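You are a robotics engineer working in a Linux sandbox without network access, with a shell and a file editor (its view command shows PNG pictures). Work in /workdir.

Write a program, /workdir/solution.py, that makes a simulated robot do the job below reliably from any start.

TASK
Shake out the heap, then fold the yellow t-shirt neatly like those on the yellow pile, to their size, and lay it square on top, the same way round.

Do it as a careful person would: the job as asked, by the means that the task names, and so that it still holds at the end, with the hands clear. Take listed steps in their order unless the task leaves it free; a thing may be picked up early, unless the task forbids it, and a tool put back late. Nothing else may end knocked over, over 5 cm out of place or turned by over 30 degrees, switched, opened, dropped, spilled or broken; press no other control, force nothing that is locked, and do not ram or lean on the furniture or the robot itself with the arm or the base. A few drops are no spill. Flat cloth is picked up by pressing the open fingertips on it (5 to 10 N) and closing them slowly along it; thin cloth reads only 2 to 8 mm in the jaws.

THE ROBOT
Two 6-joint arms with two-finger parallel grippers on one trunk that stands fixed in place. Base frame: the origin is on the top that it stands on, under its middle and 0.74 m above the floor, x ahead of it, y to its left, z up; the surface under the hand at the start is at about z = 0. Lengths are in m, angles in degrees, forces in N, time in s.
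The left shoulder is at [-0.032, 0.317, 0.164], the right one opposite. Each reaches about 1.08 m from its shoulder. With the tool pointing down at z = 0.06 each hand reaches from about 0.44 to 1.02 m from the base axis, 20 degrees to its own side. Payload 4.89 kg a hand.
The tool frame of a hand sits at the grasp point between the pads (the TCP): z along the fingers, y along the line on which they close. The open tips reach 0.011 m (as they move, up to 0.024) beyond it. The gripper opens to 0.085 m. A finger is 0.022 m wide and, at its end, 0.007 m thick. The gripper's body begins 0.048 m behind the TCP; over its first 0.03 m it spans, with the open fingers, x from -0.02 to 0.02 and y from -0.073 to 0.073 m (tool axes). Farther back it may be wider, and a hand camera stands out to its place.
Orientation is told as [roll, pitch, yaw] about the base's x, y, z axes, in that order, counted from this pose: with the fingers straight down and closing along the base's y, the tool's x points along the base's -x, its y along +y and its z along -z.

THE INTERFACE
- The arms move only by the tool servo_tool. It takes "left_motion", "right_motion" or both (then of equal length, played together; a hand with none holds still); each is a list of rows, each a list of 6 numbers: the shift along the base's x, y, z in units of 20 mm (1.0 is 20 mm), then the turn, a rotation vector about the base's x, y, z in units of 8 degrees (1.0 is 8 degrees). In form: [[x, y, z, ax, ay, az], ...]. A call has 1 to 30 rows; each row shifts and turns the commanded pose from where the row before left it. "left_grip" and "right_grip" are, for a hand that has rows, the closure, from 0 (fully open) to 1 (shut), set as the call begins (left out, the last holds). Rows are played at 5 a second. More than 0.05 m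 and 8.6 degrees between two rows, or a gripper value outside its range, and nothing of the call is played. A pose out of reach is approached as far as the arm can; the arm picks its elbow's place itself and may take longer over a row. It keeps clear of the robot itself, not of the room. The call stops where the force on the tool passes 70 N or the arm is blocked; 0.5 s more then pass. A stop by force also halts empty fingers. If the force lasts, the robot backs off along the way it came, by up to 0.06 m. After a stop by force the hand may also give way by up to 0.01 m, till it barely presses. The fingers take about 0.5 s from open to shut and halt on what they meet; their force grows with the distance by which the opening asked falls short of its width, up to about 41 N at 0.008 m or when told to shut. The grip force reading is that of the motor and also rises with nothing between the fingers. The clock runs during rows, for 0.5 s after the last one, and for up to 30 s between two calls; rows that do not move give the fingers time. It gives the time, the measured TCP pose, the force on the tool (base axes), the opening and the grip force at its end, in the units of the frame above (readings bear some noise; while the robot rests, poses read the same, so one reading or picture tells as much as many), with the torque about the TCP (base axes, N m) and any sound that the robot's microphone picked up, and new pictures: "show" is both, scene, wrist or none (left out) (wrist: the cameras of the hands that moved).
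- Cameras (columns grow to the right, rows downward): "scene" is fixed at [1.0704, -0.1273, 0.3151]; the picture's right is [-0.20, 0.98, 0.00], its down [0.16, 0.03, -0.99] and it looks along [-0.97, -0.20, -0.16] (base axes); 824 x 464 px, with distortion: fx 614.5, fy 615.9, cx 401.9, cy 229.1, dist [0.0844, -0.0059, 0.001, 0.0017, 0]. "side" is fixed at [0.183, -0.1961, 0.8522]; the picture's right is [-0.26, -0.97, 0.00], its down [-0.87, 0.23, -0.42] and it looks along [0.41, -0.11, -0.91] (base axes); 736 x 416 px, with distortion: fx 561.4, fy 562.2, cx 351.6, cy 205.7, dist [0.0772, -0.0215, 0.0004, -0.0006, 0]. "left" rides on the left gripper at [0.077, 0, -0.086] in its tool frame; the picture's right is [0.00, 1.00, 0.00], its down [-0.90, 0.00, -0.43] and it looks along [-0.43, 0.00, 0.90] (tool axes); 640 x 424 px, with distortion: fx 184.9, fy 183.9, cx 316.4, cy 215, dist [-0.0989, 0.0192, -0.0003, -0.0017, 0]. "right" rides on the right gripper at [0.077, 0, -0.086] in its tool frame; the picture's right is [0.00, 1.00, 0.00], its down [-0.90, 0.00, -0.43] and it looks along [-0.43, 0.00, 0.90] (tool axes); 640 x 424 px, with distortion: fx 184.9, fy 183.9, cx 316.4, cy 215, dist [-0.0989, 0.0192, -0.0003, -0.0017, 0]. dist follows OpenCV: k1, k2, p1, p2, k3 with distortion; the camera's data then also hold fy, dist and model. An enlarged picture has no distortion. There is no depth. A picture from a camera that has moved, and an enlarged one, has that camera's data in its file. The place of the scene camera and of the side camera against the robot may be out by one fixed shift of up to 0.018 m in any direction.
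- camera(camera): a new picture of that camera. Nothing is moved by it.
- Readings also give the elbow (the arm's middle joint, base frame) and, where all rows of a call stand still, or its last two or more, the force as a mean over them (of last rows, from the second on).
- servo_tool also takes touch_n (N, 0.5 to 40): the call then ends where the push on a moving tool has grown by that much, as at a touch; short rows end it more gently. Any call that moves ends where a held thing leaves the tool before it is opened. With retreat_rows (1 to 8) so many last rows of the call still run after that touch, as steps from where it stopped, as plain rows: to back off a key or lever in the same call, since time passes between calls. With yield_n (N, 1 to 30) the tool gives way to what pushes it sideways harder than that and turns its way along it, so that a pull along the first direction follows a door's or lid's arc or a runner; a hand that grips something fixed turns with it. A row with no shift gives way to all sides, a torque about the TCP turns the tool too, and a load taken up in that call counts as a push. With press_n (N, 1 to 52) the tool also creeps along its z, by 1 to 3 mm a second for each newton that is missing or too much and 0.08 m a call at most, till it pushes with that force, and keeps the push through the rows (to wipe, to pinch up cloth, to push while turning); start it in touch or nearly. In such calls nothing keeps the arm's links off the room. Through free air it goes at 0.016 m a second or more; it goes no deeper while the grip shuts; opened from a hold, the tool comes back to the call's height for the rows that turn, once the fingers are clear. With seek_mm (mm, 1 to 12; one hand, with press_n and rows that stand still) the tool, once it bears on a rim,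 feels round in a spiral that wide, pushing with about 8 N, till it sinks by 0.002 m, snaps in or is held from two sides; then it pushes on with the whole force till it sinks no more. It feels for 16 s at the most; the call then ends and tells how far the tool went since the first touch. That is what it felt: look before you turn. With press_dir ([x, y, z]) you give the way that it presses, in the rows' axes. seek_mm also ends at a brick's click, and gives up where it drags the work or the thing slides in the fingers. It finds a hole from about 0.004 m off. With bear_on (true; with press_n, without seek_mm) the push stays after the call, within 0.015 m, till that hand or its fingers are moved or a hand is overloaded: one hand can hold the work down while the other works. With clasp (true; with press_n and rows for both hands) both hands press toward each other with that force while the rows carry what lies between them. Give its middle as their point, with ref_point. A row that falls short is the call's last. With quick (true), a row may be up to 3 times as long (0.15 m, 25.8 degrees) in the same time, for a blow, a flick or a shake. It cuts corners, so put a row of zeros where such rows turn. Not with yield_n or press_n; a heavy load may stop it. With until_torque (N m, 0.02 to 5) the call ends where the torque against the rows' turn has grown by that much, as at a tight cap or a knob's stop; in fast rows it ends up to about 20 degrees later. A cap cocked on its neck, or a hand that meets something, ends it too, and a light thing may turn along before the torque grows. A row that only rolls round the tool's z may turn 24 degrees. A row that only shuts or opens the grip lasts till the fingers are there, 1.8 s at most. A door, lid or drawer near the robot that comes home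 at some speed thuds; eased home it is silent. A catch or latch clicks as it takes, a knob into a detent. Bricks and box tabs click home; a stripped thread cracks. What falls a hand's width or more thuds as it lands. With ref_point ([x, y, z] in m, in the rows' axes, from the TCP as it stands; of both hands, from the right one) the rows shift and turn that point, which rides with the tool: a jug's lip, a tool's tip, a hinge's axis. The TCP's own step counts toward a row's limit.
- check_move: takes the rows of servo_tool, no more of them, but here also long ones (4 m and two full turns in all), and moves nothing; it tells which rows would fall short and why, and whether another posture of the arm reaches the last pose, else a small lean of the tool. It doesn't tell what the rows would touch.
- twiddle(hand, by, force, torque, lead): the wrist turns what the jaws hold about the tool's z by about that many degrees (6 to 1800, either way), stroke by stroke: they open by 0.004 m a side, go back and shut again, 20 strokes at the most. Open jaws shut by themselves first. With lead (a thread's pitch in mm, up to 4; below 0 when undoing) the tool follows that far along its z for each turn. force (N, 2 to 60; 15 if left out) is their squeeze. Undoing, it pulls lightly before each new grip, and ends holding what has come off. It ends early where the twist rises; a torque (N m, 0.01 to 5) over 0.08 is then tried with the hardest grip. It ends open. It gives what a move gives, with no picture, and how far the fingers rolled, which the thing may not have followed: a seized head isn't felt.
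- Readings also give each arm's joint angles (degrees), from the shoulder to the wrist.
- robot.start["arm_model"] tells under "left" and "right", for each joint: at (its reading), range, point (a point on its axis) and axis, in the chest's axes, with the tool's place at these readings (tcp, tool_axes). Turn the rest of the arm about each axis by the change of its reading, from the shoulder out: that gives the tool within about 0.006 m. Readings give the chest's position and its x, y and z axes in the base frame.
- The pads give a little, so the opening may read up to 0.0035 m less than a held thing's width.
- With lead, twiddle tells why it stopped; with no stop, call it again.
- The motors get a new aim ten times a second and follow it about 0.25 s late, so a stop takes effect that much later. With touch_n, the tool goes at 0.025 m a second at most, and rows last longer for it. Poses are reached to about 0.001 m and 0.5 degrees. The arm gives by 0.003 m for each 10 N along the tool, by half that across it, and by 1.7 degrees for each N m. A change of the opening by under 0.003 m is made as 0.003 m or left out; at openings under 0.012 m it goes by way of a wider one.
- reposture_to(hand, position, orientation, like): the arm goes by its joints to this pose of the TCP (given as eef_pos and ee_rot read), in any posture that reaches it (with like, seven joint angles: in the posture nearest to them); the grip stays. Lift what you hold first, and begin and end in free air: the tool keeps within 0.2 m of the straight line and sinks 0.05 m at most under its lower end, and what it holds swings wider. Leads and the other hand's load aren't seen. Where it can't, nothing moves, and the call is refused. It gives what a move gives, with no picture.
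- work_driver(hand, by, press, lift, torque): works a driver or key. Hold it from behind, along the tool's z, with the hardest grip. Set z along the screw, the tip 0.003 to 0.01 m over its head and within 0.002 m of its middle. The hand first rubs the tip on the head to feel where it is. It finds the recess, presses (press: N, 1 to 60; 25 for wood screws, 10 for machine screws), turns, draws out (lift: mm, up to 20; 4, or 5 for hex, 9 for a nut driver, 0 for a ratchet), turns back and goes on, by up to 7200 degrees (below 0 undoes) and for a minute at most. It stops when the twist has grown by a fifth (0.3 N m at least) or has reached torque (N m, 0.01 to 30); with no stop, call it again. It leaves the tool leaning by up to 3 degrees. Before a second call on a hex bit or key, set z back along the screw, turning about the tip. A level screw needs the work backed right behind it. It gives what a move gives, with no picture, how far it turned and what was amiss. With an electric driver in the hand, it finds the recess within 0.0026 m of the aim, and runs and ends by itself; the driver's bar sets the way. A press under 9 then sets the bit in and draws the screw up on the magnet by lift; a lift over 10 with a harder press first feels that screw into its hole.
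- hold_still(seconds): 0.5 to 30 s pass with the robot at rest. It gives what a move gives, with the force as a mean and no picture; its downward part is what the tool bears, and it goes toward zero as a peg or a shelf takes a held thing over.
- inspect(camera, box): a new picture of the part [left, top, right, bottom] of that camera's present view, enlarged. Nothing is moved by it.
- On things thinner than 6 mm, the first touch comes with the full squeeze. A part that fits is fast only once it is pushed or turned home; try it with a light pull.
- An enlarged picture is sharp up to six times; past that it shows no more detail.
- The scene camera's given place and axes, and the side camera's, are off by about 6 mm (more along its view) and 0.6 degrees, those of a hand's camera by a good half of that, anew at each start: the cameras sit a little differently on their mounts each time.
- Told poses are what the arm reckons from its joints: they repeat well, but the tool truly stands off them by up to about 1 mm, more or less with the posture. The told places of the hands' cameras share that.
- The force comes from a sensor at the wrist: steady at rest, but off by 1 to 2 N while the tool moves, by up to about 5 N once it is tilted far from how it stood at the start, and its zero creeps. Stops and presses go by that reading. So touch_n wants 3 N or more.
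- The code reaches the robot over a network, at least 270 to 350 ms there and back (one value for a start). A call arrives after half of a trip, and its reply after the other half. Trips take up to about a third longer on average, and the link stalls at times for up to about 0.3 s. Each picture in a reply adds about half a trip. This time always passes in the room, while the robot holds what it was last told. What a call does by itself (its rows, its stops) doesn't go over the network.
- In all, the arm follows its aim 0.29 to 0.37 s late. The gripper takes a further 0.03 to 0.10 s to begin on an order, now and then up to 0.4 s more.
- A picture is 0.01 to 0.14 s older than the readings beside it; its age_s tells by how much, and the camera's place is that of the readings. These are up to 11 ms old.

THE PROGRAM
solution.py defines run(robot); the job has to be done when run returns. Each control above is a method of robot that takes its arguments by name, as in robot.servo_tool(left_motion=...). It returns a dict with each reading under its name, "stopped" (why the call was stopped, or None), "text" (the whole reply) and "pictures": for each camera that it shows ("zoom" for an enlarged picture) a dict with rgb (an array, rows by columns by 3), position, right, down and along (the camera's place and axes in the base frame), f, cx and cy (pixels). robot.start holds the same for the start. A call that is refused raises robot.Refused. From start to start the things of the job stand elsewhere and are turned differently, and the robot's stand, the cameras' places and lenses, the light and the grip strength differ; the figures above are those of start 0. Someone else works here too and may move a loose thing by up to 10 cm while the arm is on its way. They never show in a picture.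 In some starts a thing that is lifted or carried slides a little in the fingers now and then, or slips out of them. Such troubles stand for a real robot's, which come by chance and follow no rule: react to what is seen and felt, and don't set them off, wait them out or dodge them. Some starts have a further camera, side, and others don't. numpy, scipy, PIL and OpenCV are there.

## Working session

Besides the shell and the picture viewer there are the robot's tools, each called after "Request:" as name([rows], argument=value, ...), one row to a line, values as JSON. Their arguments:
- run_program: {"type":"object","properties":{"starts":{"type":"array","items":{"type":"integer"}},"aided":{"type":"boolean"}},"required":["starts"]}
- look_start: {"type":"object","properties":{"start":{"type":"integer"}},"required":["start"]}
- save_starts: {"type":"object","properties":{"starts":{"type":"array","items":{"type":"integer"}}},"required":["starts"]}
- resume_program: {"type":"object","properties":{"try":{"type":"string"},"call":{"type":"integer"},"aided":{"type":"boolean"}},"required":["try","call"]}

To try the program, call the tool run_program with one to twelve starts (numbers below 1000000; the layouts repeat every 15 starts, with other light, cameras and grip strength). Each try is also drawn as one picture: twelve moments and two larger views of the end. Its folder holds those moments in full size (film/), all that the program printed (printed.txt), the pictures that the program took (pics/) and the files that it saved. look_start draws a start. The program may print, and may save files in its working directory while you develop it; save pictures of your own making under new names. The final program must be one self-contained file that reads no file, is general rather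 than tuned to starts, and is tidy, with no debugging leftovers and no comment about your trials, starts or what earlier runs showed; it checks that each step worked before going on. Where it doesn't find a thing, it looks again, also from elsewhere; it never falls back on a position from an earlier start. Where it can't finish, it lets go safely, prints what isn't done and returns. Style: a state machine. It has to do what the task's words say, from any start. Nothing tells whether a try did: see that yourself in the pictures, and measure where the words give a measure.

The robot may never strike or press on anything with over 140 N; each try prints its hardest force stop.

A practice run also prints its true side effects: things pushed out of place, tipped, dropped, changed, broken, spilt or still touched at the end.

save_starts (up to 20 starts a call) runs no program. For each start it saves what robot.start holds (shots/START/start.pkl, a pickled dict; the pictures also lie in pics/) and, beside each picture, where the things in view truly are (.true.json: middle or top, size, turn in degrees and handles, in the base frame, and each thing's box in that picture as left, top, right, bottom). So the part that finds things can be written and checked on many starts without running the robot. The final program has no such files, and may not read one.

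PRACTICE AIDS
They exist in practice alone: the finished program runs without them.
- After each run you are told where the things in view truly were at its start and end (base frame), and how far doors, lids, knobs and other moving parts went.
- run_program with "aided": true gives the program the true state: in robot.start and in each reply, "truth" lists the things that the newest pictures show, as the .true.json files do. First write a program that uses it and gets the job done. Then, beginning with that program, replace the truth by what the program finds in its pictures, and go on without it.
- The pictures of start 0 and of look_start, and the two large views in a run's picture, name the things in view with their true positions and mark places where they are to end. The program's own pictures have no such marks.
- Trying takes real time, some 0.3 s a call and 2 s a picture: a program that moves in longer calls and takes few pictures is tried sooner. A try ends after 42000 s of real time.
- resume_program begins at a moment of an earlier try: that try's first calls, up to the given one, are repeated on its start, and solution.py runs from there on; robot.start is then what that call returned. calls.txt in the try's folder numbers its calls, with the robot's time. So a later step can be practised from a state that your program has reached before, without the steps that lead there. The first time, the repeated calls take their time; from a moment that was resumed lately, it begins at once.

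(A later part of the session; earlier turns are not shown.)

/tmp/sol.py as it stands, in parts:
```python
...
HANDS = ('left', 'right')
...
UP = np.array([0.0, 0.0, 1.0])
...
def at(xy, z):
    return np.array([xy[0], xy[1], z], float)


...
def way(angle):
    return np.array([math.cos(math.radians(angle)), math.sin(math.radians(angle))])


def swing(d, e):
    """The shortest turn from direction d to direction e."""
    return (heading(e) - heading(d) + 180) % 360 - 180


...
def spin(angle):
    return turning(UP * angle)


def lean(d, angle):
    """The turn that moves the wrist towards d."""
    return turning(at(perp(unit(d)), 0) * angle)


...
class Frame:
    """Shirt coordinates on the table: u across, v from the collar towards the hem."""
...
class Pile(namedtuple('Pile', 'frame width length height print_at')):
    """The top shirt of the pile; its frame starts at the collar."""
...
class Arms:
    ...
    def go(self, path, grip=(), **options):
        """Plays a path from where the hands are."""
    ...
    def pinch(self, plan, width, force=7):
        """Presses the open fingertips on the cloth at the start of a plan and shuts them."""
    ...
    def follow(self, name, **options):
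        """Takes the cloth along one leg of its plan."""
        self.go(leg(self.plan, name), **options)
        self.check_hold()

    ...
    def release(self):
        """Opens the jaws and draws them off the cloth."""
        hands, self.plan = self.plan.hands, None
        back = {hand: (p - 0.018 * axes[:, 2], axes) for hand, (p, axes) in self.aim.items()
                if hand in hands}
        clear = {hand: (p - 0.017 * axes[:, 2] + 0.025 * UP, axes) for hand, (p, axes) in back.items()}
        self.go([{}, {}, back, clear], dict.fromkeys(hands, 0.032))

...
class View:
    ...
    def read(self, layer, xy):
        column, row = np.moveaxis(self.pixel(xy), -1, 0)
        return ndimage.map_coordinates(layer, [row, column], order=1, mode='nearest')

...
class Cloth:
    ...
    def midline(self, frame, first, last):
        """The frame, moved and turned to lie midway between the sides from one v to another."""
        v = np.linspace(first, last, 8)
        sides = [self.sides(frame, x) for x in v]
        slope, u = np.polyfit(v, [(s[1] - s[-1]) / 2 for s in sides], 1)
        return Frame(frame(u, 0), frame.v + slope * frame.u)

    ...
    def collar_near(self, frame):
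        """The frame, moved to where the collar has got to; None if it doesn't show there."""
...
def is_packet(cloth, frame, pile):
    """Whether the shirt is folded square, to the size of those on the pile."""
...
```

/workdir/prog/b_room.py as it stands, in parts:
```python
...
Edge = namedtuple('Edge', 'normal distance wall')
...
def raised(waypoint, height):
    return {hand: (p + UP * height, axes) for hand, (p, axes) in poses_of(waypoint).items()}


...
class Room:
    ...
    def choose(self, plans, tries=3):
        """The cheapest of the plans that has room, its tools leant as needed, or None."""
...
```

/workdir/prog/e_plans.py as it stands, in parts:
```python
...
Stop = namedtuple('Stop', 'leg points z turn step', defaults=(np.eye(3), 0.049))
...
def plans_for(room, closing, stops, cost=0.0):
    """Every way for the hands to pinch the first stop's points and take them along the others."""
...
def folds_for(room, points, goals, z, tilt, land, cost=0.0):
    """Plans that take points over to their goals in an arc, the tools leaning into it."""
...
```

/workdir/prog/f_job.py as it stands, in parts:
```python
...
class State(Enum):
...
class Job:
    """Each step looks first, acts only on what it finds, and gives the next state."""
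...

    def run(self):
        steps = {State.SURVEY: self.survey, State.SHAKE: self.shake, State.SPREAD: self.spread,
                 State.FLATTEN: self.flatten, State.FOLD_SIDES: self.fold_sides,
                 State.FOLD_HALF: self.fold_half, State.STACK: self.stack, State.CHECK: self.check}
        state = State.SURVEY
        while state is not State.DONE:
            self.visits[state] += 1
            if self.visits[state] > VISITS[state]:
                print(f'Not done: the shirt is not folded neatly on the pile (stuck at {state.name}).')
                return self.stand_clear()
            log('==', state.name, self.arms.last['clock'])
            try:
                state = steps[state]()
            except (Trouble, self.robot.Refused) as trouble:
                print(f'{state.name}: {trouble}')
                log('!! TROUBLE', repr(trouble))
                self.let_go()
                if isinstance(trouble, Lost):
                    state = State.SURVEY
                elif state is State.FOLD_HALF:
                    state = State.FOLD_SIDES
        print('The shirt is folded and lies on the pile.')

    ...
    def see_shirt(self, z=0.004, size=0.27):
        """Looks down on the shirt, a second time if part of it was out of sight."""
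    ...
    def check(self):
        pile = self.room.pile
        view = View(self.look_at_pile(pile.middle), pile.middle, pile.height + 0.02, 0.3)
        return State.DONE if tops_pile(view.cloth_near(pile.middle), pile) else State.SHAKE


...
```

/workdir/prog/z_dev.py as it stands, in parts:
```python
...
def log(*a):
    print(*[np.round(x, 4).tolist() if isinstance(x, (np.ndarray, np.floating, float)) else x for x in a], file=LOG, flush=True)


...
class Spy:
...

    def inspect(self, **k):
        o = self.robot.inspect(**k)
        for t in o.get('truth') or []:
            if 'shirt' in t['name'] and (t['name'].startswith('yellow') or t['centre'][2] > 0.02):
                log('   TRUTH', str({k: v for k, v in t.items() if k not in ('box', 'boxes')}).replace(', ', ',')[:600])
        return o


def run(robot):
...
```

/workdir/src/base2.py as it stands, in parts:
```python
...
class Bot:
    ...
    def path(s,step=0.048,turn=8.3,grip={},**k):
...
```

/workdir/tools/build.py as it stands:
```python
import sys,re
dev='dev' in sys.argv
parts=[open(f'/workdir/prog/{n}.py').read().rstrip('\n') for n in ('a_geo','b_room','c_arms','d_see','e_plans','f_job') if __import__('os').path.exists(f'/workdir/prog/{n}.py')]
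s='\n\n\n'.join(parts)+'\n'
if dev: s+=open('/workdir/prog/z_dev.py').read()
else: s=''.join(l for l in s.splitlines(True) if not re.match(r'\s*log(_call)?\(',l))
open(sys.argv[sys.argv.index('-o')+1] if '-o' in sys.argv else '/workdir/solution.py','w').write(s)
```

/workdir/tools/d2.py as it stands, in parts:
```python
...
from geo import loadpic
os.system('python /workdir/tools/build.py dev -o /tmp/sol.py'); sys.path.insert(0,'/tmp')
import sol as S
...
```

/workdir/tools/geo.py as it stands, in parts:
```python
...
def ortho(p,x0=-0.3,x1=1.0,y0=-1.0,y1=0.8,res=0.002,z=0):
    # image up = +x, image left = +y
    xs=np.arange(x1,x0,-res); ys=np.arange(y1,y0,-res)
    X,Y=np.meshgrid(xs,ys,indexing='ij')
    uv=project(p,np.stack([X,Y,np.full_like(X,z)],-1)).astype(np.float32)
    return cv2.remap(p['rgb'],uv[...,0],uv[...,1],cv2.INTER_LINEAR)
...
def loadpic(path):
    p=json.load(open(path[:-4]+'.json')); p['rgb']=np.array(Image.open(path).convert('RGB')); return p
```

```bash
cd /workdir && grep -v TRUTH runs/021_start155/log.txt | awk '/== FOLD_HALF/{exit} {print}' | grep -v "rehearse\|floor" | cut -c1-200
```

```text
== SURVEY 0.0
#1 t=2.4  l=[0.42,0.259,0.419] [0,-10,0] w=0.0853 F=[1,0,-1] r=[0.42,-0.261,0.42] [0,-10,0] w=0.0853 F=[0,1,0]
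#2 t=4.6  l=[0.33,0.26,0.42] [0,32,0] w=0.0853 F=[-1,1,0] r=[0.33,-0.26,0.42] [0,32,0] w=0.0853 F=[0,0,0]
edges [(0, 0.744, True), (90, 0.544, False), (-180, 0.048, False), (-89, 0.952, True)]
#3 t=7.9  l=[0.42,0.3,0.279] [0,0,0] w=0.0853 F=[0,0,0] r=[0.128,-0.189,0.364] [0,0,0] w=0.0853 F=[0,0,0]
#4 inspect
pile [0.115, -0.1864] 172.875 0.1779 0.2131 0.0417
site 0.0128 [0.235, 0.029] 3
site 0.013 [0.227, 0.077] -7
chosen [0.2353, 0.0292] 2.875
== SHAKE 7.9
#5 t=12.2  l=[0.405,0.416,0.454] [0,0,0] w=0.0853 F=[0,0,-1] r=[0.42,-0.1,0.279] [0,0,0] w=0.0853 F=[-1,0,1]
#6 inspect
#7 t=16.6  l=[0.509,0.474,0.025] [0,0,92] w=0.0476 F=[0,-1,4] r=[0.42,-0.48,0.28] [0,0,0] w=0.0853 F=[0,0,0]
#8 t=18.8  l=[0.509,0.474,0.028] [0,0,92] w=0.0023 F=[0,0,6] r=[0.42,-0.48,0.28] [0,0,0] w=0.0853 F=[0,1,0]
#9 t=22.9  l=[0.442,0.3,0.553] [0,0,3] w=0.0023 F=[0,0,-1] r=[0.42,-0.48,0.28] [0,0,0] w=0.0853 F=[0,1,0]
#10 t=25.4  l=[0.442,0.3,0.553] [0,0,3] w=0.0023 F=[1,0,-1] r=[0.42,-0.48,0.28] [0,0,0] w=0.0853 F=[0,-1,0]
#11 t=29.3  l=[0.465,-0.159,0.034] [0,0,3] w=0.0023 F=[0,0,0] r=[0.42,-0.48,0.28] [0,0,0] w=0.0853 F=[0,-1,0]
#12 t=31.3  l=[0.466,-0.159,0.094] [0,0,3] w=0.0325 F=[0,0,-1] r=[0.42,-0.48,0.28] [0,0,0] w=0.0853 F=[0,0,0]
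== SPREAD 31.3
#13 t=34.2  l=[0.451,0.041,0.455] [0,0,0] w=0.0853 F=[0,0,0] r=[0.42,-0.48,0.28] [0,0,0] w=0.0853 F=[0,0,0]
#14 inspect
line [0.471, -0.1837] [0.511, 0.3043] 0.4896
#15 t=38.5  l=[0.51,0.289,0.024] [0,0,-6] w=0.0473 F=[-1,0,5] r=[0.467,-0.168,0.024] [0,0,15] w=0.0473 F=[-1,0,3]
#16 t=40.2  l=[0.51,0.288,0.027] [0,0,-6] w=0.0029 F=[1,-2,8] r=[0.467,-0.168,0.026] [0,0,15] w=0.0031 F=[0,2,6]
#17 t=43.4  l=[0.493,0.267,0.384] [0,0,2] w=0.0029 F=[1,0,-1] r=[0.515,-0.182,0.383] [0,0,24] w=0.0031 F=[-1,1,-1]
#18 t=45.6 stopped in row 7 (right hand): the force on the tool changed by as much as was asked; the  l=[0.492,0.292,0.384] [0,0,2] w=0.0029 F=[0,-3,-1] r=[0.516,-0.206,0.383] [0,0,24] w=0.0031 F=[-1,
#19 t=47.5  l=[0.491,0.292,0.384] [0,0,2] w=0.0029 F=[1,-2,-1] r=[0.516,-0.206,0.384] [0,0,24] w=0.0031 F=[-1,3,0]
#20 t=51.9  l=[0.332,0.278,0.032] [0,0,2] w=0.0029 F=[1,-2,0] r=[0.35,-0.206,0.031] [-15,-15,26] w=0.0031 F=[0,2,1]
#21 t=53.8  l=[0.332,0.278,0.092] [0,0,2] w=0.032 F=[0,0,-1] r=[0.337,-0.201,0.089] [-15,-15,26] w=0.0325 F=[-1,0,-1]
== FLATTEN 53.8
#22 t=57.1  l=[0.419,0.301,0.28] [0,0,0] w=0.032 F=[1,0,0] r=[0.446,0.039,0.454] [0,0,0] w=0.0853 F=[0,0,0]
#23 inspect
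see 0.0099 0.0031 0.0469 0.3071 0.111 0.915 -174.7281 146.1221
hold shoulders True [0.2353, 0.0292] 2.875 0.0034
#24 t=61.3  l=[0.572,0.043,0.025] [0,0,-34] w=0.04 F=[0,0,2] r=[0.432,-0.169,0.025] [0,0,-34] w=0.0403 F=[-1,0,5]
#25 t=62.8  l=[0.572,0.043,0.024] [0,0,-34] w=0.04 F=[-1,1,7] r=[0.432,-0.169,0.024] [0,0,-34] w=0.0403 F=[-2,0,7]
#26 t=68.8  l=[0.573,0.042,0.026] [0,0,-34] w=0.0039 F=[-1,-2,7] r=[0.434,-0.168,0.027] [0,0,-34] w=0.0047 F=[0,3,6]
#27 t=72.1  l=[0.47,0.159,0.437] [0,0,3] w=0.0036 F=[0,-1,-2] r=[0.481,-0.076,0.438] [0,0,3] w=0.0044 F=[-1,0,0]
#28 t=73.7 stopped in row 4 (right hand): the force on the tool changed by as much as was asked; the  l=[0.47,0.167,0.437] [0,0,3] w=0.0039 F=[1,-3,0] r=[0.481,-0.083,0.438] [0,0,3] w=0.0044 F=[-1,3,-
#29 t=75.6  l=[0.469,0.167,0.437] [0,0,3] w=0.0039 F=[1,-3,-1] r=[0.482,-0.083,0.438] [0,0,3] w=0.0044 F=[-1,4,0]
#30 t=80.5  l=[0.283,0.151,0.033] [0,0,3] w=0.0039 F=[2,-1,2] r=[0.295,-0.088,0.033] [0,0,3] w=0.0044 F=[1,2,3]
#31 t=82.5  l=[0.283,0.151,0.091] [0,0,3] w=0.032 F=[0,0,-1] r=[0.295,-0.088,0.091] [0,0,3] w=0.0325 F=[0,0,0]
== FLATTEN 82.5
#32 t=85.2  l=[0.421,0.3,0.279] [0,0,0] w=0.032 F=[1,1,-1] r=[0.446,0.039,0.454] [0,0,0] w=0.0853 F=[-1,0,0]
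#33 inspect
see 0.001 0.0097 0.0543 0.0193 0.0 0.0 5.4839 176.9427
hold hem False [0.2353, 0.0292] 2.875 0.0003
#34 t=89.2  l=[0.587,0.226,0.025] [0,0,6] w=0.04 F=[-1,0,5] r=[0.614,-0.054,0.025] [0,0,5] w=0.04 F=[-1,0,4]
#35 t=90.7  l=[0.587,0.226,0.027] [0,0,6] w=0.0023 F=[2,-2,7] r=[0.614,-0.053,0.026] [0,0,6] w=0.0029 F=[-1,2,6]
#36 t=94.9  l=[0.431,0.172,0.472] [0,0,3] w=0.0023 F=[1,-1,-1] r=[0.444,-0.092,0.473] [0,0,3] w=0.0029 F=[0,0,0]
#37 t=96.9 stopped in row 6 (right hand): the force on the tool changed by as much as was asked; the  l=[0.43,0.189,0.473] [0,0,3] w=0.0023 F=[1,-3,-1] r=[0.445,-0.11,0.472] [0,0,3] w=0.0029 F=[-2,3,0
#38 t=98.8  l=[0.43,0.189,0.473] [0,0,3] w=0.0023 F=[1,-3,0] r=[0.445,-0.111,0.473] [0,0,3] w=0.0029 F=[-1,3,0]
#39 t=103.6  l=[0.635,0.194,0.032] [0,0,3] w=0.0023 F=[1,-1,-1] r=[0.649,-0.095,0.032] [0,0,3] w=0.0029 F=[-1,2,0]
#40 t=105.7  l=[0.635,0.194,0.092] [0,0,3] w=0.0325 F=[0,0,0] r=[0.65,-0.095,0.092] [0,0,3] w=0.0317 F=[0,0,0]
== FLATTEN 105.7
#41 t=108.8  l=[0.42,0.3,0.28] [0,0,0] w=0.0325 F=[1,0,-1] r=[0.445,0.039,0.454] [0,0,0] w=0.0853 F=[0,0,0]
#42 inspect
see 0.0014 0.0018 -0.0219 0.4358 0.31 0.0 2.2943 1.4975
== FOLD_SIDES 108.8
   collar 0.0023 [0.0003, 0.0007] -2.2799
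   sides 0.4343 [(0.162, 0.131), (0.231, 0.189), (0.22, 0.188), (0.158, 0.158), (0.159, 0.155), (0.153, 0.156)]
   marks 1 [[0.1216, 0.224, 0.0999], [0.4143, 0.139, 0.1069]]
#43 t=114.2  l=[0.36,-0.19,0.025] [0,0,4] w=0.0351 F=[1,0,1] r=[0.646,-0.083,0.025] [0,0,4] w=0.0351 F=[-1,0,3]
#44 t=115.7  l=[0.36,-0.19,0.024] [0,0,4] w=0.0356 F=[0,-1,6] r=[0.646,-0.082,0.025] [0,0,4] w=0.0356 F=[-1,0,7]
#45 t=121.7  l=[0.36,-0.19,0.026] [0,0,4] w=0.0044 F=[2,1,6] r=[0.646,-0.082,0.026] [0,0,4] w=0.006 F=[0,1,7]
#46 t=125.2  l=[0.34,0.072,0.031] [-35,0,4] w=0.0039 F=[0,0,0] r=[0.64,-0.004,0.031] [-35,0,5] w=0.0031 F=[0,1,0]
#47 t=127.1  l=[0.338,0.092,0.084] [-35,0,4] w=0.032 F=[0,-1,0] r=[0.637,0.015,0.084] [-35,0,4] w=0.032 F=[0,2,-1]
== FOLD_SIDES 127.1
#48 t=130.3  l=[0.419,0.3,0.279] [0,0,0] w=0.032 F=[0,0,0] r=[0.437,0.034,0.453] [0,0,0] w=0.0853 F=[0,0,0]
#49 inspect
   collar 0.0023 [-0.0004, 0.0027] -2.0171
   sides 0.436 [(0.087, 0.127), (0.091, 0.187), (0.093, 0.185), (0.098, 0.154), (0.1, 0.15), (0.101, 0.145)]
   marks -1 [[0.112, 0.176, 0.0909], [0.416, 0.133, 0.0849]]
#50 t=134.3  l=[0.322,0.208,0.025] [0,0,4] w=0.0356 F=[0,-1,8] r=[0.629,0.189,0.025] [0,0,5] w=0.0356 F=[-1,0,6]
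#51 t=135.9  l=[0.322,0.209,0.026] [-1,0,4] w=0.0029 F=[1,-1,7] r=[0.63,0.189,0.026] [0,0,5] w=0.0023 F=[0,0,8]
#52 t=138.8  l=[0.336,0.026,0.031] [35,0,4] w=0.0029 F=[1,2,0] r=[0.637,0.08,0.031] [35,0,4] w=0.0023 F=[0,-1,2]
#53 t=140.7  l=[0.338,0.006,0.085] [35,0,4] w=0.032 F=[1,2,-1] r=[0.638,0.06,0.085] [35,0,4] w=0.0325 F=[-1,-1,1]
== FOLD_SIDES 140.7
#54 t=143.9  l=[0.42,0.301,0.279] [0,0,0] w=0.032 F=[1,0,-1] r=[0.444,0.073,0.454] [0,0,0] w=0.0853 F=[0,0,1]
#55 inspect
   collar 0.0025 [0.0084, 0.0044] -0.7223
   sides 0.4383 [(0.085, 0.089), (0.088, 0.092), (0.087, 0.091), (0.086, 0.092), (0.084, 0.093), (0.081, 0.093)]
```

```bash
cd /workdir && python - <<'EOF'
import re
p='prog/f_job.py'; s=open(p).read()
s=s.replace("""    def run(self):
        steps""","""    def run(self, state=State.SURVEY):
        steps""").replace("""        state = State.SURVEY
        while state is not""","""        while state is not""")
open(p,'w').write(s)
p='prog/z_dev.py'; s=open(p).read()
s=s.replace("""    def inspect(self, **k):
        o = self.robot.inspect(**k)
        for t""","""    def inspect(self, **k):
        return self.told(self.robot.inspect(**k))

    def servo_tool(self, **k):
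        return self.told(self.robot.servo_tool(**k))

    def told(self, o):
        for t""")
open(p,'w').write(s)
s=open('tools/build.py').read()
s=s.replace("if dev: s+=open('/workdir/prog/z_dev.py').read()","if dev: s+=open('/workdir/prog/z_dev.py').read()+(open('/workdir/prog/z_exp.py').read() if 'exp' in sys.argv else '')")
open('tools/build.py','w').write(s)
EOF
cat > prog/z_exp.py <<'EOF'


HEM_BACK, PINCH_V, EXTRA, FINAL, SWEEP = 0.025, 0.05, 0.035, 0.004, True


def plan_half(room, frame, length, sides):
    u, plans = np.array([sides[1] - 0.022, 0.022 - sides[-1]]), []
    for inset in (0, 0.008, 0.016, 0.024, 0.032):
        v = length - 0.013 - inset
        plans += folds_for(room, frame(u, v), frame(u - u.mean(), 2 * room.pile.length + 0.045 + HEM_BACK - v),
                           0.006, 25, 0.02, inset / 2)
    return room.choose(plans)


def plan_stack(room, frame, length, u, v, scoop):
    pile, drop = room.pile, length - v
    d, angle = -pile.frame.v, swing(frame.v, -pile.frame.v)
    top, shoulders = pile.height + 0.008, (pile.length - length) / 2 + v - 0.007 + FINAL

    def taken(name, ahead, z, tilt=0.0, step=0.03):
        return Stop(name, frame(u, v + ahead), z, lean(frame.v, tilt), step)

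    def laid(name, back, z, tilt, step):
        return Stop(name, pile.frame(-u, shoulders + back), top + z, lean(d, tilt) @ spin(angle), step)

    return room.choose([plan for cost, first, last in ((0, 0, 50), (0.002, 45, 50), (0.01, 0, 20))
                        for plan in plans_for(room, [frame.v] * 2, [
        taken('pinch', 0, 0.002, -scoop), taken('raise', 0.01, 0.045, step=0.02),
        taken('raise', 0.11, 0.09), taken('carry', 0.8 * drop, drop + 0.02),
        taken('carry', 0.8 * drop, top + drop + 0.06, step=0.049),
        laid('carry', drop + EXTRA, drop + 0.05, first, 0.03),
        laid('lay', drop + EXTRA, drop - 0.01, first, 0.012),
        laid('lay2', 0.08, 0.05, max(first, 0.8 * last), 0.025),
        laid('lay3', 0, 0.025, last, 0.012)], cost)], 4)


def stack(self):
    cloth = self.see_shirt(0.012, 0.13)
    frame = cloth.collar_near(self.frame)
    is_packet(cloth, frame, self.room.pile)
    length = cloth.length(frame)
    self.frame = frame = cloth.midline(frame, 0.05, length - 0.03)
    sides = cloth.sides(frame, 0.06)
    u = np.array([sides[1] - 0.02, 0.02 - sides[-1]])
    self.arms.pinch(plan_stack(self.room, frame, length, u, PINCH_V, 10), 0.048, 9)
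    for name in ('raise', 'carry', 'lay', 'lay2', 'lay3'):
        log(name)
        self.arms.follow(name, show='both')
    if SWEEP:
        d = at(-self.room.pile.frame.v, 0)
        ahead = {hand: (p + 0.05 * d + 0.008 * UP, axes) for hand, (p, axes) in self.arms.aim.items()}
        self.arms.go([{}, {}, {**ahead, 'step': 0.015}, raised(ahead, 0.04)], dict.fromkeys(HANDS, 0.032), show='both')
        self.arms.plan = None
    else:
        self.arms.release()
    self.check()
    return State.DONE


Job.stack = stack


def run(robot):
    job = Job(Spy(robot))
    job.room.edges = [Edge(way(a), d, w) for a, d, w in [(0, 0.744, True), (90, 0.544, False), (-180, 0.048, False), (-89, 0.952, True)]]
    job.room.pile = Pile(Frame(np.array([0.1143, -0.1871]) - way(173.8) * 0.213 / 2, way(173.8)), 0.177, 0.213, 0.0417, 0.1419)
    job.site = Frame((0.2353, 0.0292), way(2.875))
    job.frame = Frame((0.232, 0.02), way(4.5))
    job.spot, job.folds = np.array([0.45, 0.035]), 2
    job.run(State.FOLD_SIDES)
EOF
grep -n "TRUTH" runs/021_start155/log.txt | sed -n 8,11p | cut -c1-400; cat /tmp/d2.py
```

```text
81:   TRUTH {'name': 'yellow t-shirt','centre': [0.435,0.035,0.004],'corners': [[0.298,0.207,0.022],[0.354,-0.212,0.005],[0.661,-0.098,0.002],[0.65,0.201,0.01]],'top_z': 0.037,'own_corners': [[0.65,0.201,0.01],[0.663,-0.089,0.004],[0.353,-0.197,0.015],[0.347,0.202,0.001]],'lies_open': 0.93,'neck': [0.238,0.022,0.002]}
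95:   TRUTH {'name': 'yellow t-shirt','centre': [0.436,0.061,0.005],'corners': [[0.304,0.205,0.02],[0.247,-0.053,0.008],[0.669,-0.042,0.009],[0.658,0.19,0.009]],'top_z': 0.034,'own_corners': [[0.658,0.19,0.009],[0.66,0.002,0.014],[0.339,0.078,0.012],[0.351,0.203,0.001]],'lies_open': 0.71,'neck': [0.24,0.023,0.002]}
106:   TRUTH {'name': 'yellow t-shirt','centre': [0.441,0.036,0.007],'corners': [[0.246,0.103,0.005],[0.255,-0.062,0.008],[0.676,-0.028,0.007],[0.663,0.136,0.009]],'top_z': 0.036,'own_corners': [[0.665,0.081,0.012],[0.666,0.016,0.012],[0.342,0.071,0.009],[0.37,0.039,0.029]],'lies_open': 0.51,'neck': [0.245,0.015,0.002]}
118:   TRUTH {'name': 'yellow t-shirt','centre': [0.357,0.029,0.013],'corners': [[0.242,0.096,0.022],[0.266,-0.071,0.017],[0.457,-0.05,0.018],[0.439,0.122,0.018]],'top_z': 0.038,'own_corners': [[0.244,0.034,0.002],[0.25,-0.021,0.013],[0.345,0.071,0.008],[0.37,0.036,0.025]],'lies_open': 0.26,'neck': [0.252,0.013,0.002]}
import sys,glob,os,time; sys.path.insert(0,'/workdir/tools'); os.chdir('/tmp')
from dry import *
from geo import loadpic
os.system('python /workdir/tools/build.py dev -o /tmp/sol.py'); sys.path.insert(0,'/tmp')
import sol as S
R='/workdir/runs/'
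class D(Dry):
    class Refused(Exception): pass
    def inspect(s,**k):
        o=s.o(); o['pictures']={'zoom':loadpic(s.pics.pop(0))}; return o
    def servo_tool(s,**k):
        o=Dry.servo_tool(s,**k)
        if k.get('show'): o['pictures']={h:loadpic(s.wrist.pop(0)) for h in ('left','right')}
        return o
z=lambda r:sorted(glob.glob(R+f'{r}/pics/*_zoom.png'))
w=lambda r:[f for f in sorted(glob.glob(R+f'{r}/pics/*.png')) if f[-8:] in('left.png','ight.png') and '/000' not in f]
a=z('015_start9'); p=z('016_start24')[0]
r=D([0.3867,0.0498,0.3216],[0.3525,-0.4365,0.3694],[[]]); r.pics=[p]+a[:-1]+[p,a[-1]]; r.wrist=w('016_start24')[:4]+w('015_start9'); r.start=r.o()
t=time.time()
try: S.run(r)
finally: print(time.time()-t,r.t)
```

```bash
cd /workdir && sed -i 's/Frame((0.232, 0.02), way(4.5))/Frame((0.234, 0.015), way(4.5))/' prog/z_exp.py && python tools/build.py dev exp && cat > /tmp/d3.py <<'EOF'
import sys,glob,os,time; sys.path.insert(0,'/workdir/tools'); os.chdir('/tmp')
from dry import *
from geo import loadpic
os.system('python /workdir/tools/build.py dev exp -o /tmp/sol.py'); sys.path.insert(0,'/tmp')
import sol as S
R='/workdir/runs/'
class D(Dry):
    class Refused(Exception): pass
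    def inspect(s,**k):
        o=s.o(); o['pictures']={'zoom':loadpic(s.pics.pop(0))}; return o
z=lambda r:sorted(glob.glob(R+f'{r}/pics/*_zoom.png'))
a=z('021_start155'); print([x[-12:] for x in a])
r=D([0.42,0.301,0.279],[0.444,0.073,0.454],[[]]); r.pics=[a[8],a[9],a[11]]; r.start=r.o()
t=time.time()
try: S.run(r)
finally: print(time.time()-t,r.t)
EOF
python /tmp/d3.py; cut -c1-220 /tmp/log.txt
```

```text
['005_zoom.png', '007_zoom.png', '018_zoom.png', '032_zoom.png', '046_zoom.png', '058_zoom.png', '068_zoom.png', '076_zoom.png', '085_zoom.png', '087_zoom.png', '097_zoom.png', '099_zoom.png', '112_zoom.png', '124_zoom.png', '126_zoom.png', '136_zoom.png']
FLATTEN: the shirt is not in sight
0.31340861320495605 6.6
== FOLD_SIDES 0
#1 t=1.3  l=[0.42,0.3,0.28] [0,0,0] w=0.085 F=[0,0,0] r=[0.446,0.035,0.454] [0,0,0] w=0.085 F=[0,0,0]
#2 inspect
   collar 0.0034 [0.0082, 0.0028] 1.4947
== FLATTEN 1.3
#3 t=2.8  l=[0.42,0.3,0.28] [0,0,0] w=0.085 F=[0,0,0] r=[0.349,0.026,0.454] [0,0,0] w=0.085 F=[0,0,0]
#4 inspect
#5 t=4.1  l=[0.42,0.3,0.28] [0,0,0] w=0.085 F=[0,0,0] r=[0.303,0.029,0.454] [0,0,0] w=0.085 F=[0,0,0]
#6 inspect
!! TROUBLE Lost('the shirt is not in sight')
== SURVEY 4.1
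#7 t=6.6  l=[0.42,0.26,0.42] [0,-10,0] w=0.085 F=[0,0,0] r=[0.42,-0.26,0.42] [0,-10,0] w=0.085 F=[0,0,0]Traceback (most recent call last):
  File "/tmp/d3.py", line 15, in <module>
    try: S.run(r)
         ~~~~~^^^
  File "/tmp/sol.py", line 1483, in run
    job.run(State.FOLD_SIDES)
    ~~~~~~~^^^^^^^^^^^^^^^^^^
  File "/tmp/sol.py", line 1141, in run
    state = steps[state]()
  File "/tmp/sol.py", line 1194, in survey
    pictures += [self.arms.last['pictures'][hand] for hand in HANDS]
                 ~~~~~~~~~~~~~~~~~~~~~~~~~~^^^^^^
KeyError: 'left'
```

```bash
cd /workdir && sed -i 's/r.pics=\[a\[8\],a\[9\],a\[11\]\]/r.pics=[a[7],a[8],a[10]]/' /tmp/d3.py && python /tmp/d3.py; cut -c1-220 /tmp/log.txt
```

```text
['005_zoom.png', '007_zoom.png', '018_zoom.png', '032_zoom.png', '046_zoom.png', '058_zoom.png', '068_zoom.png', '076_zoom.png', '085_zoom.png', '087_zoom.png', '097_zoom.png', '099_zoom.png', '112_zoom.png', '124_zoom.png', '126_zoom.png', '136_zoom.png']
The shirt is folded and lies on the pile.
1.1153111457824707 47.50000000000001
== FOLD_SIDES 0
#1 t=1.3  l=[0.42,0.3,0.28] [0,0,0] w=0.085 F=[0,0,0] r=[0.446,0.035,0.454] [0,0,0] w=0.085 F=[0,0,0]
#2 inspect
   collar 0.0024 [-0.0023, -0.0042] -0.8279
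   sides 0.4383 [(0.086, 0.089), (0.088, 0.092), (0.086, 0.091), (0.087, 0.092), (0.085, 0.093), (0.081, 0.092)]
== FOLD_HALF 1.3
#3 t=5.6  l=[0.647,0.121,0.027] [0,0,-85] w=0.04 F=[0,0,6] r=[0.659,-0.008,0.027] [0,0,95] w=0.04 F=[0,0,6]
#4 t=6.9  l=[0.647,0.121,0.027] [0,0,-85] w=0.003 F=[0,0,6] r=[0.659,-0.008,0.027] [0,0,95] w=0.003 F=[0,0,6]
#5 t=11.6  l=[0.284,0.088,0.044] [25,0,-85] w=0.003 F=[0,0,0] r=[0.296,-0.041,0.044] [-25,0,95] w=0.003 F=[0,0,0]
#6 t=13.5  l=[0.269,0.087,0.1] [25,0,-85] w=0.032 F=[0,0,0] r=[0.281,-0.043,0.1] [-25,0,95] w=0.032 F=[0,0,0]
== STACK 13.5
#7 t=19.4  l=[0.332,0.027,0.456] [0,0,0] w=0.085 F=[0,0,0] r=[0.42,-0.1,0.282] [0,0,0] w=0.032 F=[0,0,0]
#8 inspect
   collar 0.0034 [0.0109, 0.0072] 0.8541
   packet 0.2203 [0.176, 0.179, 0.179, 0.176, 0.176] 0.9358
#9 t=23.7  l=[0.275,0.085,0.027] [10,0,-83] w=0.048 F=[0,0,6] r=[0.292,-0.049,0.027] [-10,0,97] w=0.048 F=[0,0,6]
#10 t=25.0  l=[0.275,0.085,0.027] [10,0,-83] w=0.003 F=[0,0,6] r=[0.292,-0.049,0.027] [-10,0,97] w=0.003 F=[0,0,6]
raise
#11 t=27.5  l=[0.388,0.099,0.116] [0,0,-83] w=0.003 F=[0,0,0] r=[0.405,-0.035,0.116] [0,0,97] w=0.003 F=[0,0,0]
carry
#12 t=33.4  l=[-0.013,-0.099,0.294] [-15,-15,-94] w=0.003 F=[0,0,0] r=[-0.034,-0.238,0.296] [0,0,84] w=0.003 F=[0,0,0]
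lay
#13 t=35.7  l=[-0.013,-0.099,0.234] [-15,-15,-94] w=0.003 F=[0,0,0] r=[-0.034,-0.232,0.235] [0,15,84] w=0.003 F=[0,0,0]
lay2
#14 t=38.4  l=[0.125,-0.114,0.115] [-56,-10,-85] w=0.003 F=[0,0,0] r=[0.1,-0.241,0.121] [28,25,101] w=0.003 F=[0,0,0]
lay3
#15 t=41.1  l=[0.206,-0.122,0.086] [-66,-8,-83] w=0.003 F=[0,0,0] r=[0.183,-0.25,0.094] [39,22,105] w=0.003 F=[0,0,0]
#16 t=43.6  l=[0.256,-0.128,0.134] [-66,-8,-83] w=0.032 F=[0,0,0] r=[0.232,-0.255,0.142] [39,22,105] w=0.032 F=[0,0,0]
#17 t=47.5  l=[0.5,-0.1,0.282] [0,0,0] w=0.032 F=[0,0,0] r=[0.124,-0.187,0.366] [0,0,0] w=0.085 F=[0,0,0]
#18 inspect
   check [-0.0097, -0.0246, 0.0071, -0.002] -0.0063 0.1288 0.1419 0.8944 1.2683
```

Request:
resume_program(try="021_start155", call=54, aided=true)

```text
start 155: the program ran to its end; ended at 198 s after 19 calls; force stops 0; side effects: none; picture: runs/022_start155/film.png
truly, at the start (base frame, m): yellow t-shirt middle [0.409, 0.423, 0.032], its own corners (two of the hem, then the upper outer ends) [[0.413, 0.344, 0.001], [0.405, 0.416, 0.001], [0.507, 0.473, 0.001], [0.332, 0.368, 0.001]], the middle of its top edge [0.431, 0.507, 0.005], 21% lying open; light switch rocker middle [0.736, 0.7, 0.453], turned to 7.0 degrees (shut -7.0, open 7.0)
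truly, at the end (base frame, m): yellow t-shirt middle [0.126, -0.197, 0.055], its own corners (two of the hem, then the upper outer ends) [[0.23, -0.164, 0.059], [0.22, -0.222, 0.06], [0.128, -0.156, 0.06], [0.128, -0.191, 0.054]], the middle of its top edge [0.223, -0.201, 0.066], 25% lying open; folded yellow t-shirt middle [0.121, -0.191, 0.031], turned -97.0 degrees; folded yellow t-shirt middle [0.131, -0.195, 0.01], turned -100.0 degrees
truly, parts that move: light switch rocker turns from -7 (shut) to 7 (open) degrees: 7 at the start, 7 to 7 on the way, 7 at the end
The shirt is folded and lies on the pile.
```

```bash
cd /workdir; ls runs | tail -3; grep -v "folded yellow" runs/022_start155/log.txt | cut -c1-330; ls runs/022_start155/pics; cat runs/022_start155/printed.txt
```

```text
021_start163
021_start164
022_start155
== FOLD_SIDES 143.9
   TRUTH {'name': 'yellow t-shirt','centre': [0.441,0.036,0.007],'corners': [[0.246,0.103,0.005],[0.255,-0.062,0.008],[0.676,-0.028,0.007],[0.663,0.136,0.009]],'top_z': 0.036,'own_corners': [[0.665,0.081,0.012],[0.666,0.016,0.012],[0.342,0.071,0.009],[0.37,0.039,0.029]],'lies_open': 0.51,'neck': [0.245,0.015,0.002]}
#1 t=145.1  l=[0.42,0.3,0.28] [0,0,0] w=0.032 F=[0,0,0] r=[0.446,0.035,0.453] [0,0,0] w=0.0853 F=[0,1,0]
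#2 inspect
   TRUTH {'name': 'yellow t-shirt','centre': [0.441,0.036,0.007],'corners': [[0.246,0.103,0.005],[0.255,-0.062,0.008],[0.676,-0.028,0.007],[0.663,0.136,0.009]],'top_z': 0.036,'own_corners': [[0.665,0.081,0.012],[0.666,0.016,0.012],[0.342,0.071,0.009],[0.37,0.039,0.029]],'lies_open': 0.51,'neck': [0.245,0.015,0.002]}
   collar 0.0027 [-0.0023, -0.0044] -0.7871
   sides 0.438 [(0.085, 0.089), (0.087, 0.092), (0.086, 0.091), (0.087, 0.092), (0.085, 0.093), (0.081, 0.092)]
== FOLD_HALF 145.1
   TRUTH {'name': 'yellow t-shirt','centre': [0.441,0.036,0.007],'corners': [[0.246,0.103,0.005],[0.255,-0.062,0.008],[0.676,-0.028,0.007],[0.663,0.137,0.008]],'top_z': 0.036,'own_corners': [[0.665,0.08,0.012],[0.666,0.016,0.013],[0.342,0.071,0.009],[0.37,0.039,0.029]],'lies_open': 0.51,'neck': [0.245,0.015,0.002]}
#3 t=149.9  l=[0.647,0.121,0.027] [0,0,-85] w=0.04 F=[1,0,1] r=[0.659,-0.008,0.027] [0,0,95] w=0.0403 F=[-1,0,2]
   TRUTH {'name': 'yellow t-shirt','centre': [0.441,0.036,0.007],'corners': [[0.246,0.103,0.005],[0.255,-0.062,0.008],[0.676,-0.028,0.007],[0.663,0.136,0.009]],'top_z': 0.036,'own_corners': [[0.665,0.08,0.013],[0.665,0.016,0.014],[0.342,0.071,0.009],[0.37,0.039,0.029]],'lies_open': 0.51,'neck': [0.245,0.015,0.002]}
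#4 t=151.4  l=[0.647,0.121,0.026] [0,0,-85] w=0.0403 F=[0,0,7] r=[0.659,-0.008,0.026] [0,0,95] w=0.0403 F=[-2,0,7]
   TRUTH {'name': 'yellow t-shirt','centre': [0.456,0.036,0.007],'corners': [[0.261,0.101,0.006],[0.272,-0.064,0.009],[0.665,-0.035,0.004],[0.646,0.137,0.008]],'top_z': 0.036,'own_corners': [[0.66,0.088,0.025],[0.668,0.015,0.02],[0.357,0.071,0.009],[0.387,0.039,0.029]],'lies_open': 0.49,'neck': [0.26,0.014,0.002]}
#5 t=152.8  l=[0.647,0.121,0.028] [0,0,-85] w=0.0039 F=[-1,-1,10] r=[0.66,-0.008,0.028] [0,0,95] w=0.0039 F=[-1,0,10]
   TRUTH {'name': 'yellow t-shirt','centre': [0.365,0.031,0.013],'corners': [[0.251,0.096,0.005],[0.268,-0.069,0.008],[0.468,-0.045,0.02],[0.443,0.126,0.017]],'top_z': 0.04,'own_corners': [[0.293,0.051,0.038],[0.296,-0.014,0.04],[0.343,0.069,0.008],[0.371,0.036,0.025]],'lies_open': 0.26,'neck': [0.253,0.008,0.002]}
#6 t=157.3  l=[0.284,0.088,0.041] [25,0,-85] w=0.0036 F=[2,0,0] r=[0.295,-0.042,0.041] [-25,0,96] w=0.0036 F=[0,1,0]
   TRUTH {'name': 'yellow t-shirt','centre': [0.365,0.031,0.013],'corners': [[0.249,0.097,0.003],[0.269,-0.068,0.009],[0.469,-0.044,0.019],[0.445,0.126,0.015]],'top_z': 0.037,'own_corners': [[0.265,0.039,0.008],[0.271,-0.018,0.014],[0.343,0.07,0.008],[0.372,0.036,0.025]],'lies_open': 0.27,'neck': [0.252,0.008,0.002]}
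#7 t=159.3  l=[0.269,0.087,0.097] [25,0,-85] w=0.0317 F=[2,0,0] r=[0.28,-0.044,0.097] [-25,0,95] w=0.0317 F=[0,0,0]
== STACK 159.3
   TRUTH {'name': 'yellow t-shirt','centre': [0.365,0.031,0.013],'corners': [[0.249,0.097,0.003],[0.269,-0.068,0.009],[0.469,-0.044,0.019],[0.445,0.126,0.015]],'top_z': 0.037,'own_corners': [[0.265,0.039,0.008],[0.271,-0.018,0.014],[0.343,0.07,0.008],[0.372,0.036,0.025]],'lies_open': 0.27,'neck': [0.252,0.008,0.002]}
#8 t=165.1  l=[0.33,0.028,0.452] [0,0,0] w=0.0853 F=[0,0,-1] r=[0.419,-0.101,0.279] [0,0,0] w=0.0317 F=[-1,0,0]
#9 inspect
   TRUTH {'name': 'yellow t-shirt','centre': [0.365,0.031,0.013],'corners': [[0.249,0.097,0.003],[0.269,-0.068,0.009],[0.469,-0.044,0.019],[0.445,0.126,0.015]],'top_z': 0.037,'own_corners': [[0.265,0.039,0.008],[0.271,-0.018,0.014],[0.343,0.07,0.008],[0.372,0.036,0.025]],'lies_open': 0.27,'neck': [0.252,0.008,0.002]}
   collar 0.0019 [0.0128, 0.0084] 2.146
   packet 0.231 [0.182, 0.184, 0.183, 0.181, 0.178] 0.9225
   TRUTH {'name': 'yellow t-shirt','centre': [0.365,0.031,0.012],'corners': [[0.252,0.098,0.001],[0.286,-0.074,0.003],[0.468,-0.045,0.019],[0.444,0.126,0.016]],'top_z': 0.037,'own_corners': [[0.264,0.04,0.01],[0.271,-0.018,0.013],[0.343,0.069,0.008],[0.371,0.036,0.024]],'lies_open': 0.26,'neck': [0.253,0.007,0.002]}
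#10 t=170.3  l=[0.273,0.087,0.026] [10,0,-82] w=0.0491 F=[0,0,8] r=[0.295,-0.053,0.027] [-10,0,98] w=0.0489 F=[-2,0,7]
   TRUTH {'name': 'yellow t-shirt','centre': [0.353,0.028,0.013],'corners': [[0.274,0.108,0.013],[0.268,-0.05,0.005],[0.451,-0.051,0.02],[0.433,0.12,0.017]],'top_z': 0.044,'own_corners': [[0.264,0.049,0.022],[0.273,-0.027,0.025],[0.33,0.067,0.007],[0.357,0.033,0.022]],'lies_open': 0.22,'neck': [0.272,0.01,0.015]}
#11 t=173.1  l=[0.274,0.087,0.03] [11,0,-82] w=0.0083 F=[4,0,11] r=[0.296,-0.053,0.03] [-10,0,98] w=0.0083 F=[0,2,10]
raise
   TRUTH {'name': 'yellow t-shirt','centre': [0.409,0.035,0.041],'corners': [[0.361,0.11,0.021],[0.375,-0.037,0.082],[0.484,-0.045,0.012],[0.457,0.123,0.02]],'top_z': 0.125,'own_corners': [[0.378,0.065,0.105],[0.386,-0.006,0.113],[0.372,0.07,0.039],[0.398,0.035,0.025]],'lies_open': 0.14,'neck': [0.375,0.027,0.092]}
#12 t=175.4  l=[0.385,0.105,0.112] [0,0,-82] w=0.0075 F=[1,-2,-1] r=[0.406,-0.038,0.113] [0,0,98] w=0.0081 F=[-2,2,0]
carry
   TRUTH {'name': 'yellow t-shirt','centre': [-0.029,-0.174,0.213],'corners': [[-0.05,-0.095,0.18],[-0.06,-0.246,0.279],[0.002,-0.266,0.138],[0.001,-0.097,0.143]],'top_z': 0.315,'own_corners': [[-0.04,-0.137,0.297],[-0.051,-0.207,0.304],[-0.045,-0.132,0.224],[-0.018,-0.17,0.207]],'lies_open': 0.08,'neck': [-0.056,-0.173,0.284]}
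#13 t=181.7  l=[-0.022,-0.099,0.302] [-15,0,-96] w=0.0075 F=[0,-2,-1] r=[-0.041,-0.243,0.303] [0,0,84] w=0.0081 F=[0,2,0]
lay
   TRUTH {'name': 'yellow t-shirt','centre': [-0.024,-0.177,0.154],'corners': [[-0.041,-0.096,0.145],[-0.06,-0.248,0.217],[0.014,-0.271,0.084],[0.008,-0.101,0.085]],'top_z': 0.253,'own_corners': [[-0.036,-0.139,0.238],[-0.057,-0.204,0.23],[-0.038,-0.135,0.163],[-0.012,-0.173,0.149]],'lies_open': 0.1,'neck': [-0.054,-0.174,0.222]
#14 t=184.3  l=[-0.018,-0.102,0.243] [-15,0,-96] w=0.0075 F=[0,-1,-1] r=[-0.046,-0.237,0.241] [-15,15,82] w=0.0081 F=[0,3,0]
lay2
   TRUTH {'name': 'yellow t-shirt','centre': [0.06,-0.19,0.071],'corners': [[-0.012,-0.112,0.049],[-0.002,-0.277,0.049],[0.109,-0.272,0.071],[0.135,-0.101,0.112]],'top_z': 0.128,'own_corners': [[0.114,-0.155,0.117],[0.085,-0.216,0.112],[0.061,-0.149,0.073],[0.072,-0.186,0.061]],'lies_open': 0.18,'neck': [0.085,-0.19,0.11]}
#15 t=187.3  l=[0.132,-0.117,0.113] [-55,0,-96] w=0.0073 F=[-2,0,-2] r=[0.099,-0.246,0.119] [12,27,97] w=0.0075 F=[0,3,0]
lay3
   TRUTH {'name': 'yellow t-shirt','centre': [0.123,-0.197,0.06],'corners': [[0.034,-0.114,0.061],[0.045,-0.288,0.054],[0.179,-0.284,0.065],[0.216,-0.11,0.083]],'top_z': 0.102,'own_corners': [[0.196,-0.165,0.089],[0.17,-0.223,0.089],[0.128,-0.156,0.06],[0.128,-0.191,0.054]],'lies_open': 0.22,'neck': [0.167,-0.199,0.089]}
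#16 t=190.3  l=[0.212,-0.126,0.084] [-65,0,-96] w=0.0068 F=[-3,1,-1] r=[0.182,-0.255,0.094] [23,24,102] w=0.0075 F=[0,2,0]
   TRUTH {'name': 'yellow t-shirt','centre': [0.126,-0.197,0.055],'corners': [[0.033,-0.113,0.057],[0.043,-0.288,0.051],[0.231,-0.265,0.046],[0.227,-0.102,0.052]],'top_z': 0.085,'own_corners': [[0.23,-0.164,0.059],[0.22,-0.222,0.06],[0.128,-0.156,0.06],[0.128,-0.191,0.054]],'lies_open': 0.25,'neck': [0.223,-0.201,0.066]}
#17 t=193.3  l=[0.262,-0.131,0.133] [-65,0,-96] w=0.032 F=[-2,3,-2] r=[0.231,-0.26,0.142] [23,24,102] w=0.0317 F=[0,1,0]
   TRUTH {'name': 'yellow t-shirt','centre': [0.126,-0.197,0.055],'corners': [[0.032,-0.113,0.057],[0.043,-0.288,0.051],[0.231,-0.265,0.046],[0.227,-0.102,0.052]],'top_z': 0.085,'own_corners': [[0.23,-0.164,0.059],[0.22,-0.222,0.06],[0.128,-0.156,0.06],[0.128,-0.191,0.054]],'lies_open': 0.25,'neck': [0.223,-0.201,0.066]}
#18 t=197.8  l=[0.5,-0.099,0.279] [0,0,0] w=0.032 F=[0,0,0] r=[0.123,-0.188,0.362] [0,0,0] w=0.0848 F=[0,0,0]
#19 inspect
   TRUTH {'name': 'yellow t-shirt','centre': [0.126,-0.197,0.055],'corners': [[0.032,-0.113,0.057],[0.043,-0.288,0.051],[0.231,-0.265,0.046],[0.227,-0.102,0.052]],'top_z': 0.085,'own_corners': [[0.23,-0.164,0.059],[0.22,-0.222,0.06],[0.128,-0.156,0.06],[0.128,-0.191,0.054]],'lies_open': 0.25,'neck': [0.223,-0.201,0.066]}
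   check [-0.0147, -0.0173, 0.008, -0.0022] -0.0151 0.1258 0.1419 0.9063 0.865
078_zoom.json
078_zoom.png
087_zoom.json
087_zoom.png
090_left.json
090_left.png
090_right.json
090_right.png
090_scene.json
090_scene.png
091_left.json
091_left.png
091_right.json
091_right.png
091_scene.json
091_scene.png
092_left.json
092_left.png
092_right.json
092_right.png
092_scene.json
092_scene.png
093_left.json
093_left.png
093_right.json
093_right.png
093_scene.json
093_scene.png
094_left.json
094_left.png
094_right.json
094_right.png
094_scene.json
094_scene.png
095_left.json
095_left.png
095_right.json
095_right.png
095_scene.json
095_scene.png
097_zoom.json
097_zoom.png
The shirt is folded and lies on the pile.
```

```bash
cd /workdir && cat > tools/m8.py <<'EOF'
import sys,glob;sys.path.insert(0,'tools')
from geo import *
# usage: m8.py run cx cy : wrist pictures of a stack experiment and the final zoom
d=sys.argv[1]; c=np.array([float(sys.argv[2]),float(sys.argv[3])])
rows=[]
for h in ('left','right'):
    rows.append(np.hstack([cv2.resize(np.array(Image.open(f).convert('RGB'))[130:400,170:470],(300,270)) for f in sorted(glob.glob(f'runs/{d}/pics/*_{h}.png'))[-6:]]))
z=sorted(glob.glob(f'runs/{d}/pics/*_zoom.png'))
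p=loadpic(z[-1]); a=ortho(p,c[0]-0.16,c[0]+0.17,c[1]-0.15,c[1]+0.16,0.0007,0.07)[:450,:430]
b=cv2.resize(p['rgb'],(680,450))
q=loadpic(z[-2]); e=ortho(q,0.2,0.53,-0.12,0.19,0.0007,0.02)[:450,:430]
last=np.hstack([e,a,b]); W=rows[0].shape[1]
last=np.pad(last,((0,0),(0,max(0,W-last.shape[1])),(0,0)))
rows=[np.pad(r,((0,0),(0,last.shape[1]-r.shape[1]),(0,0))) for r in rows]
Image.fromarray(np.vstack(rows+[last])).save('/tmp/m.png')
EOF
python tools/m8.py 022_start155 0.115 -0.187
```

```text
(no output)
```

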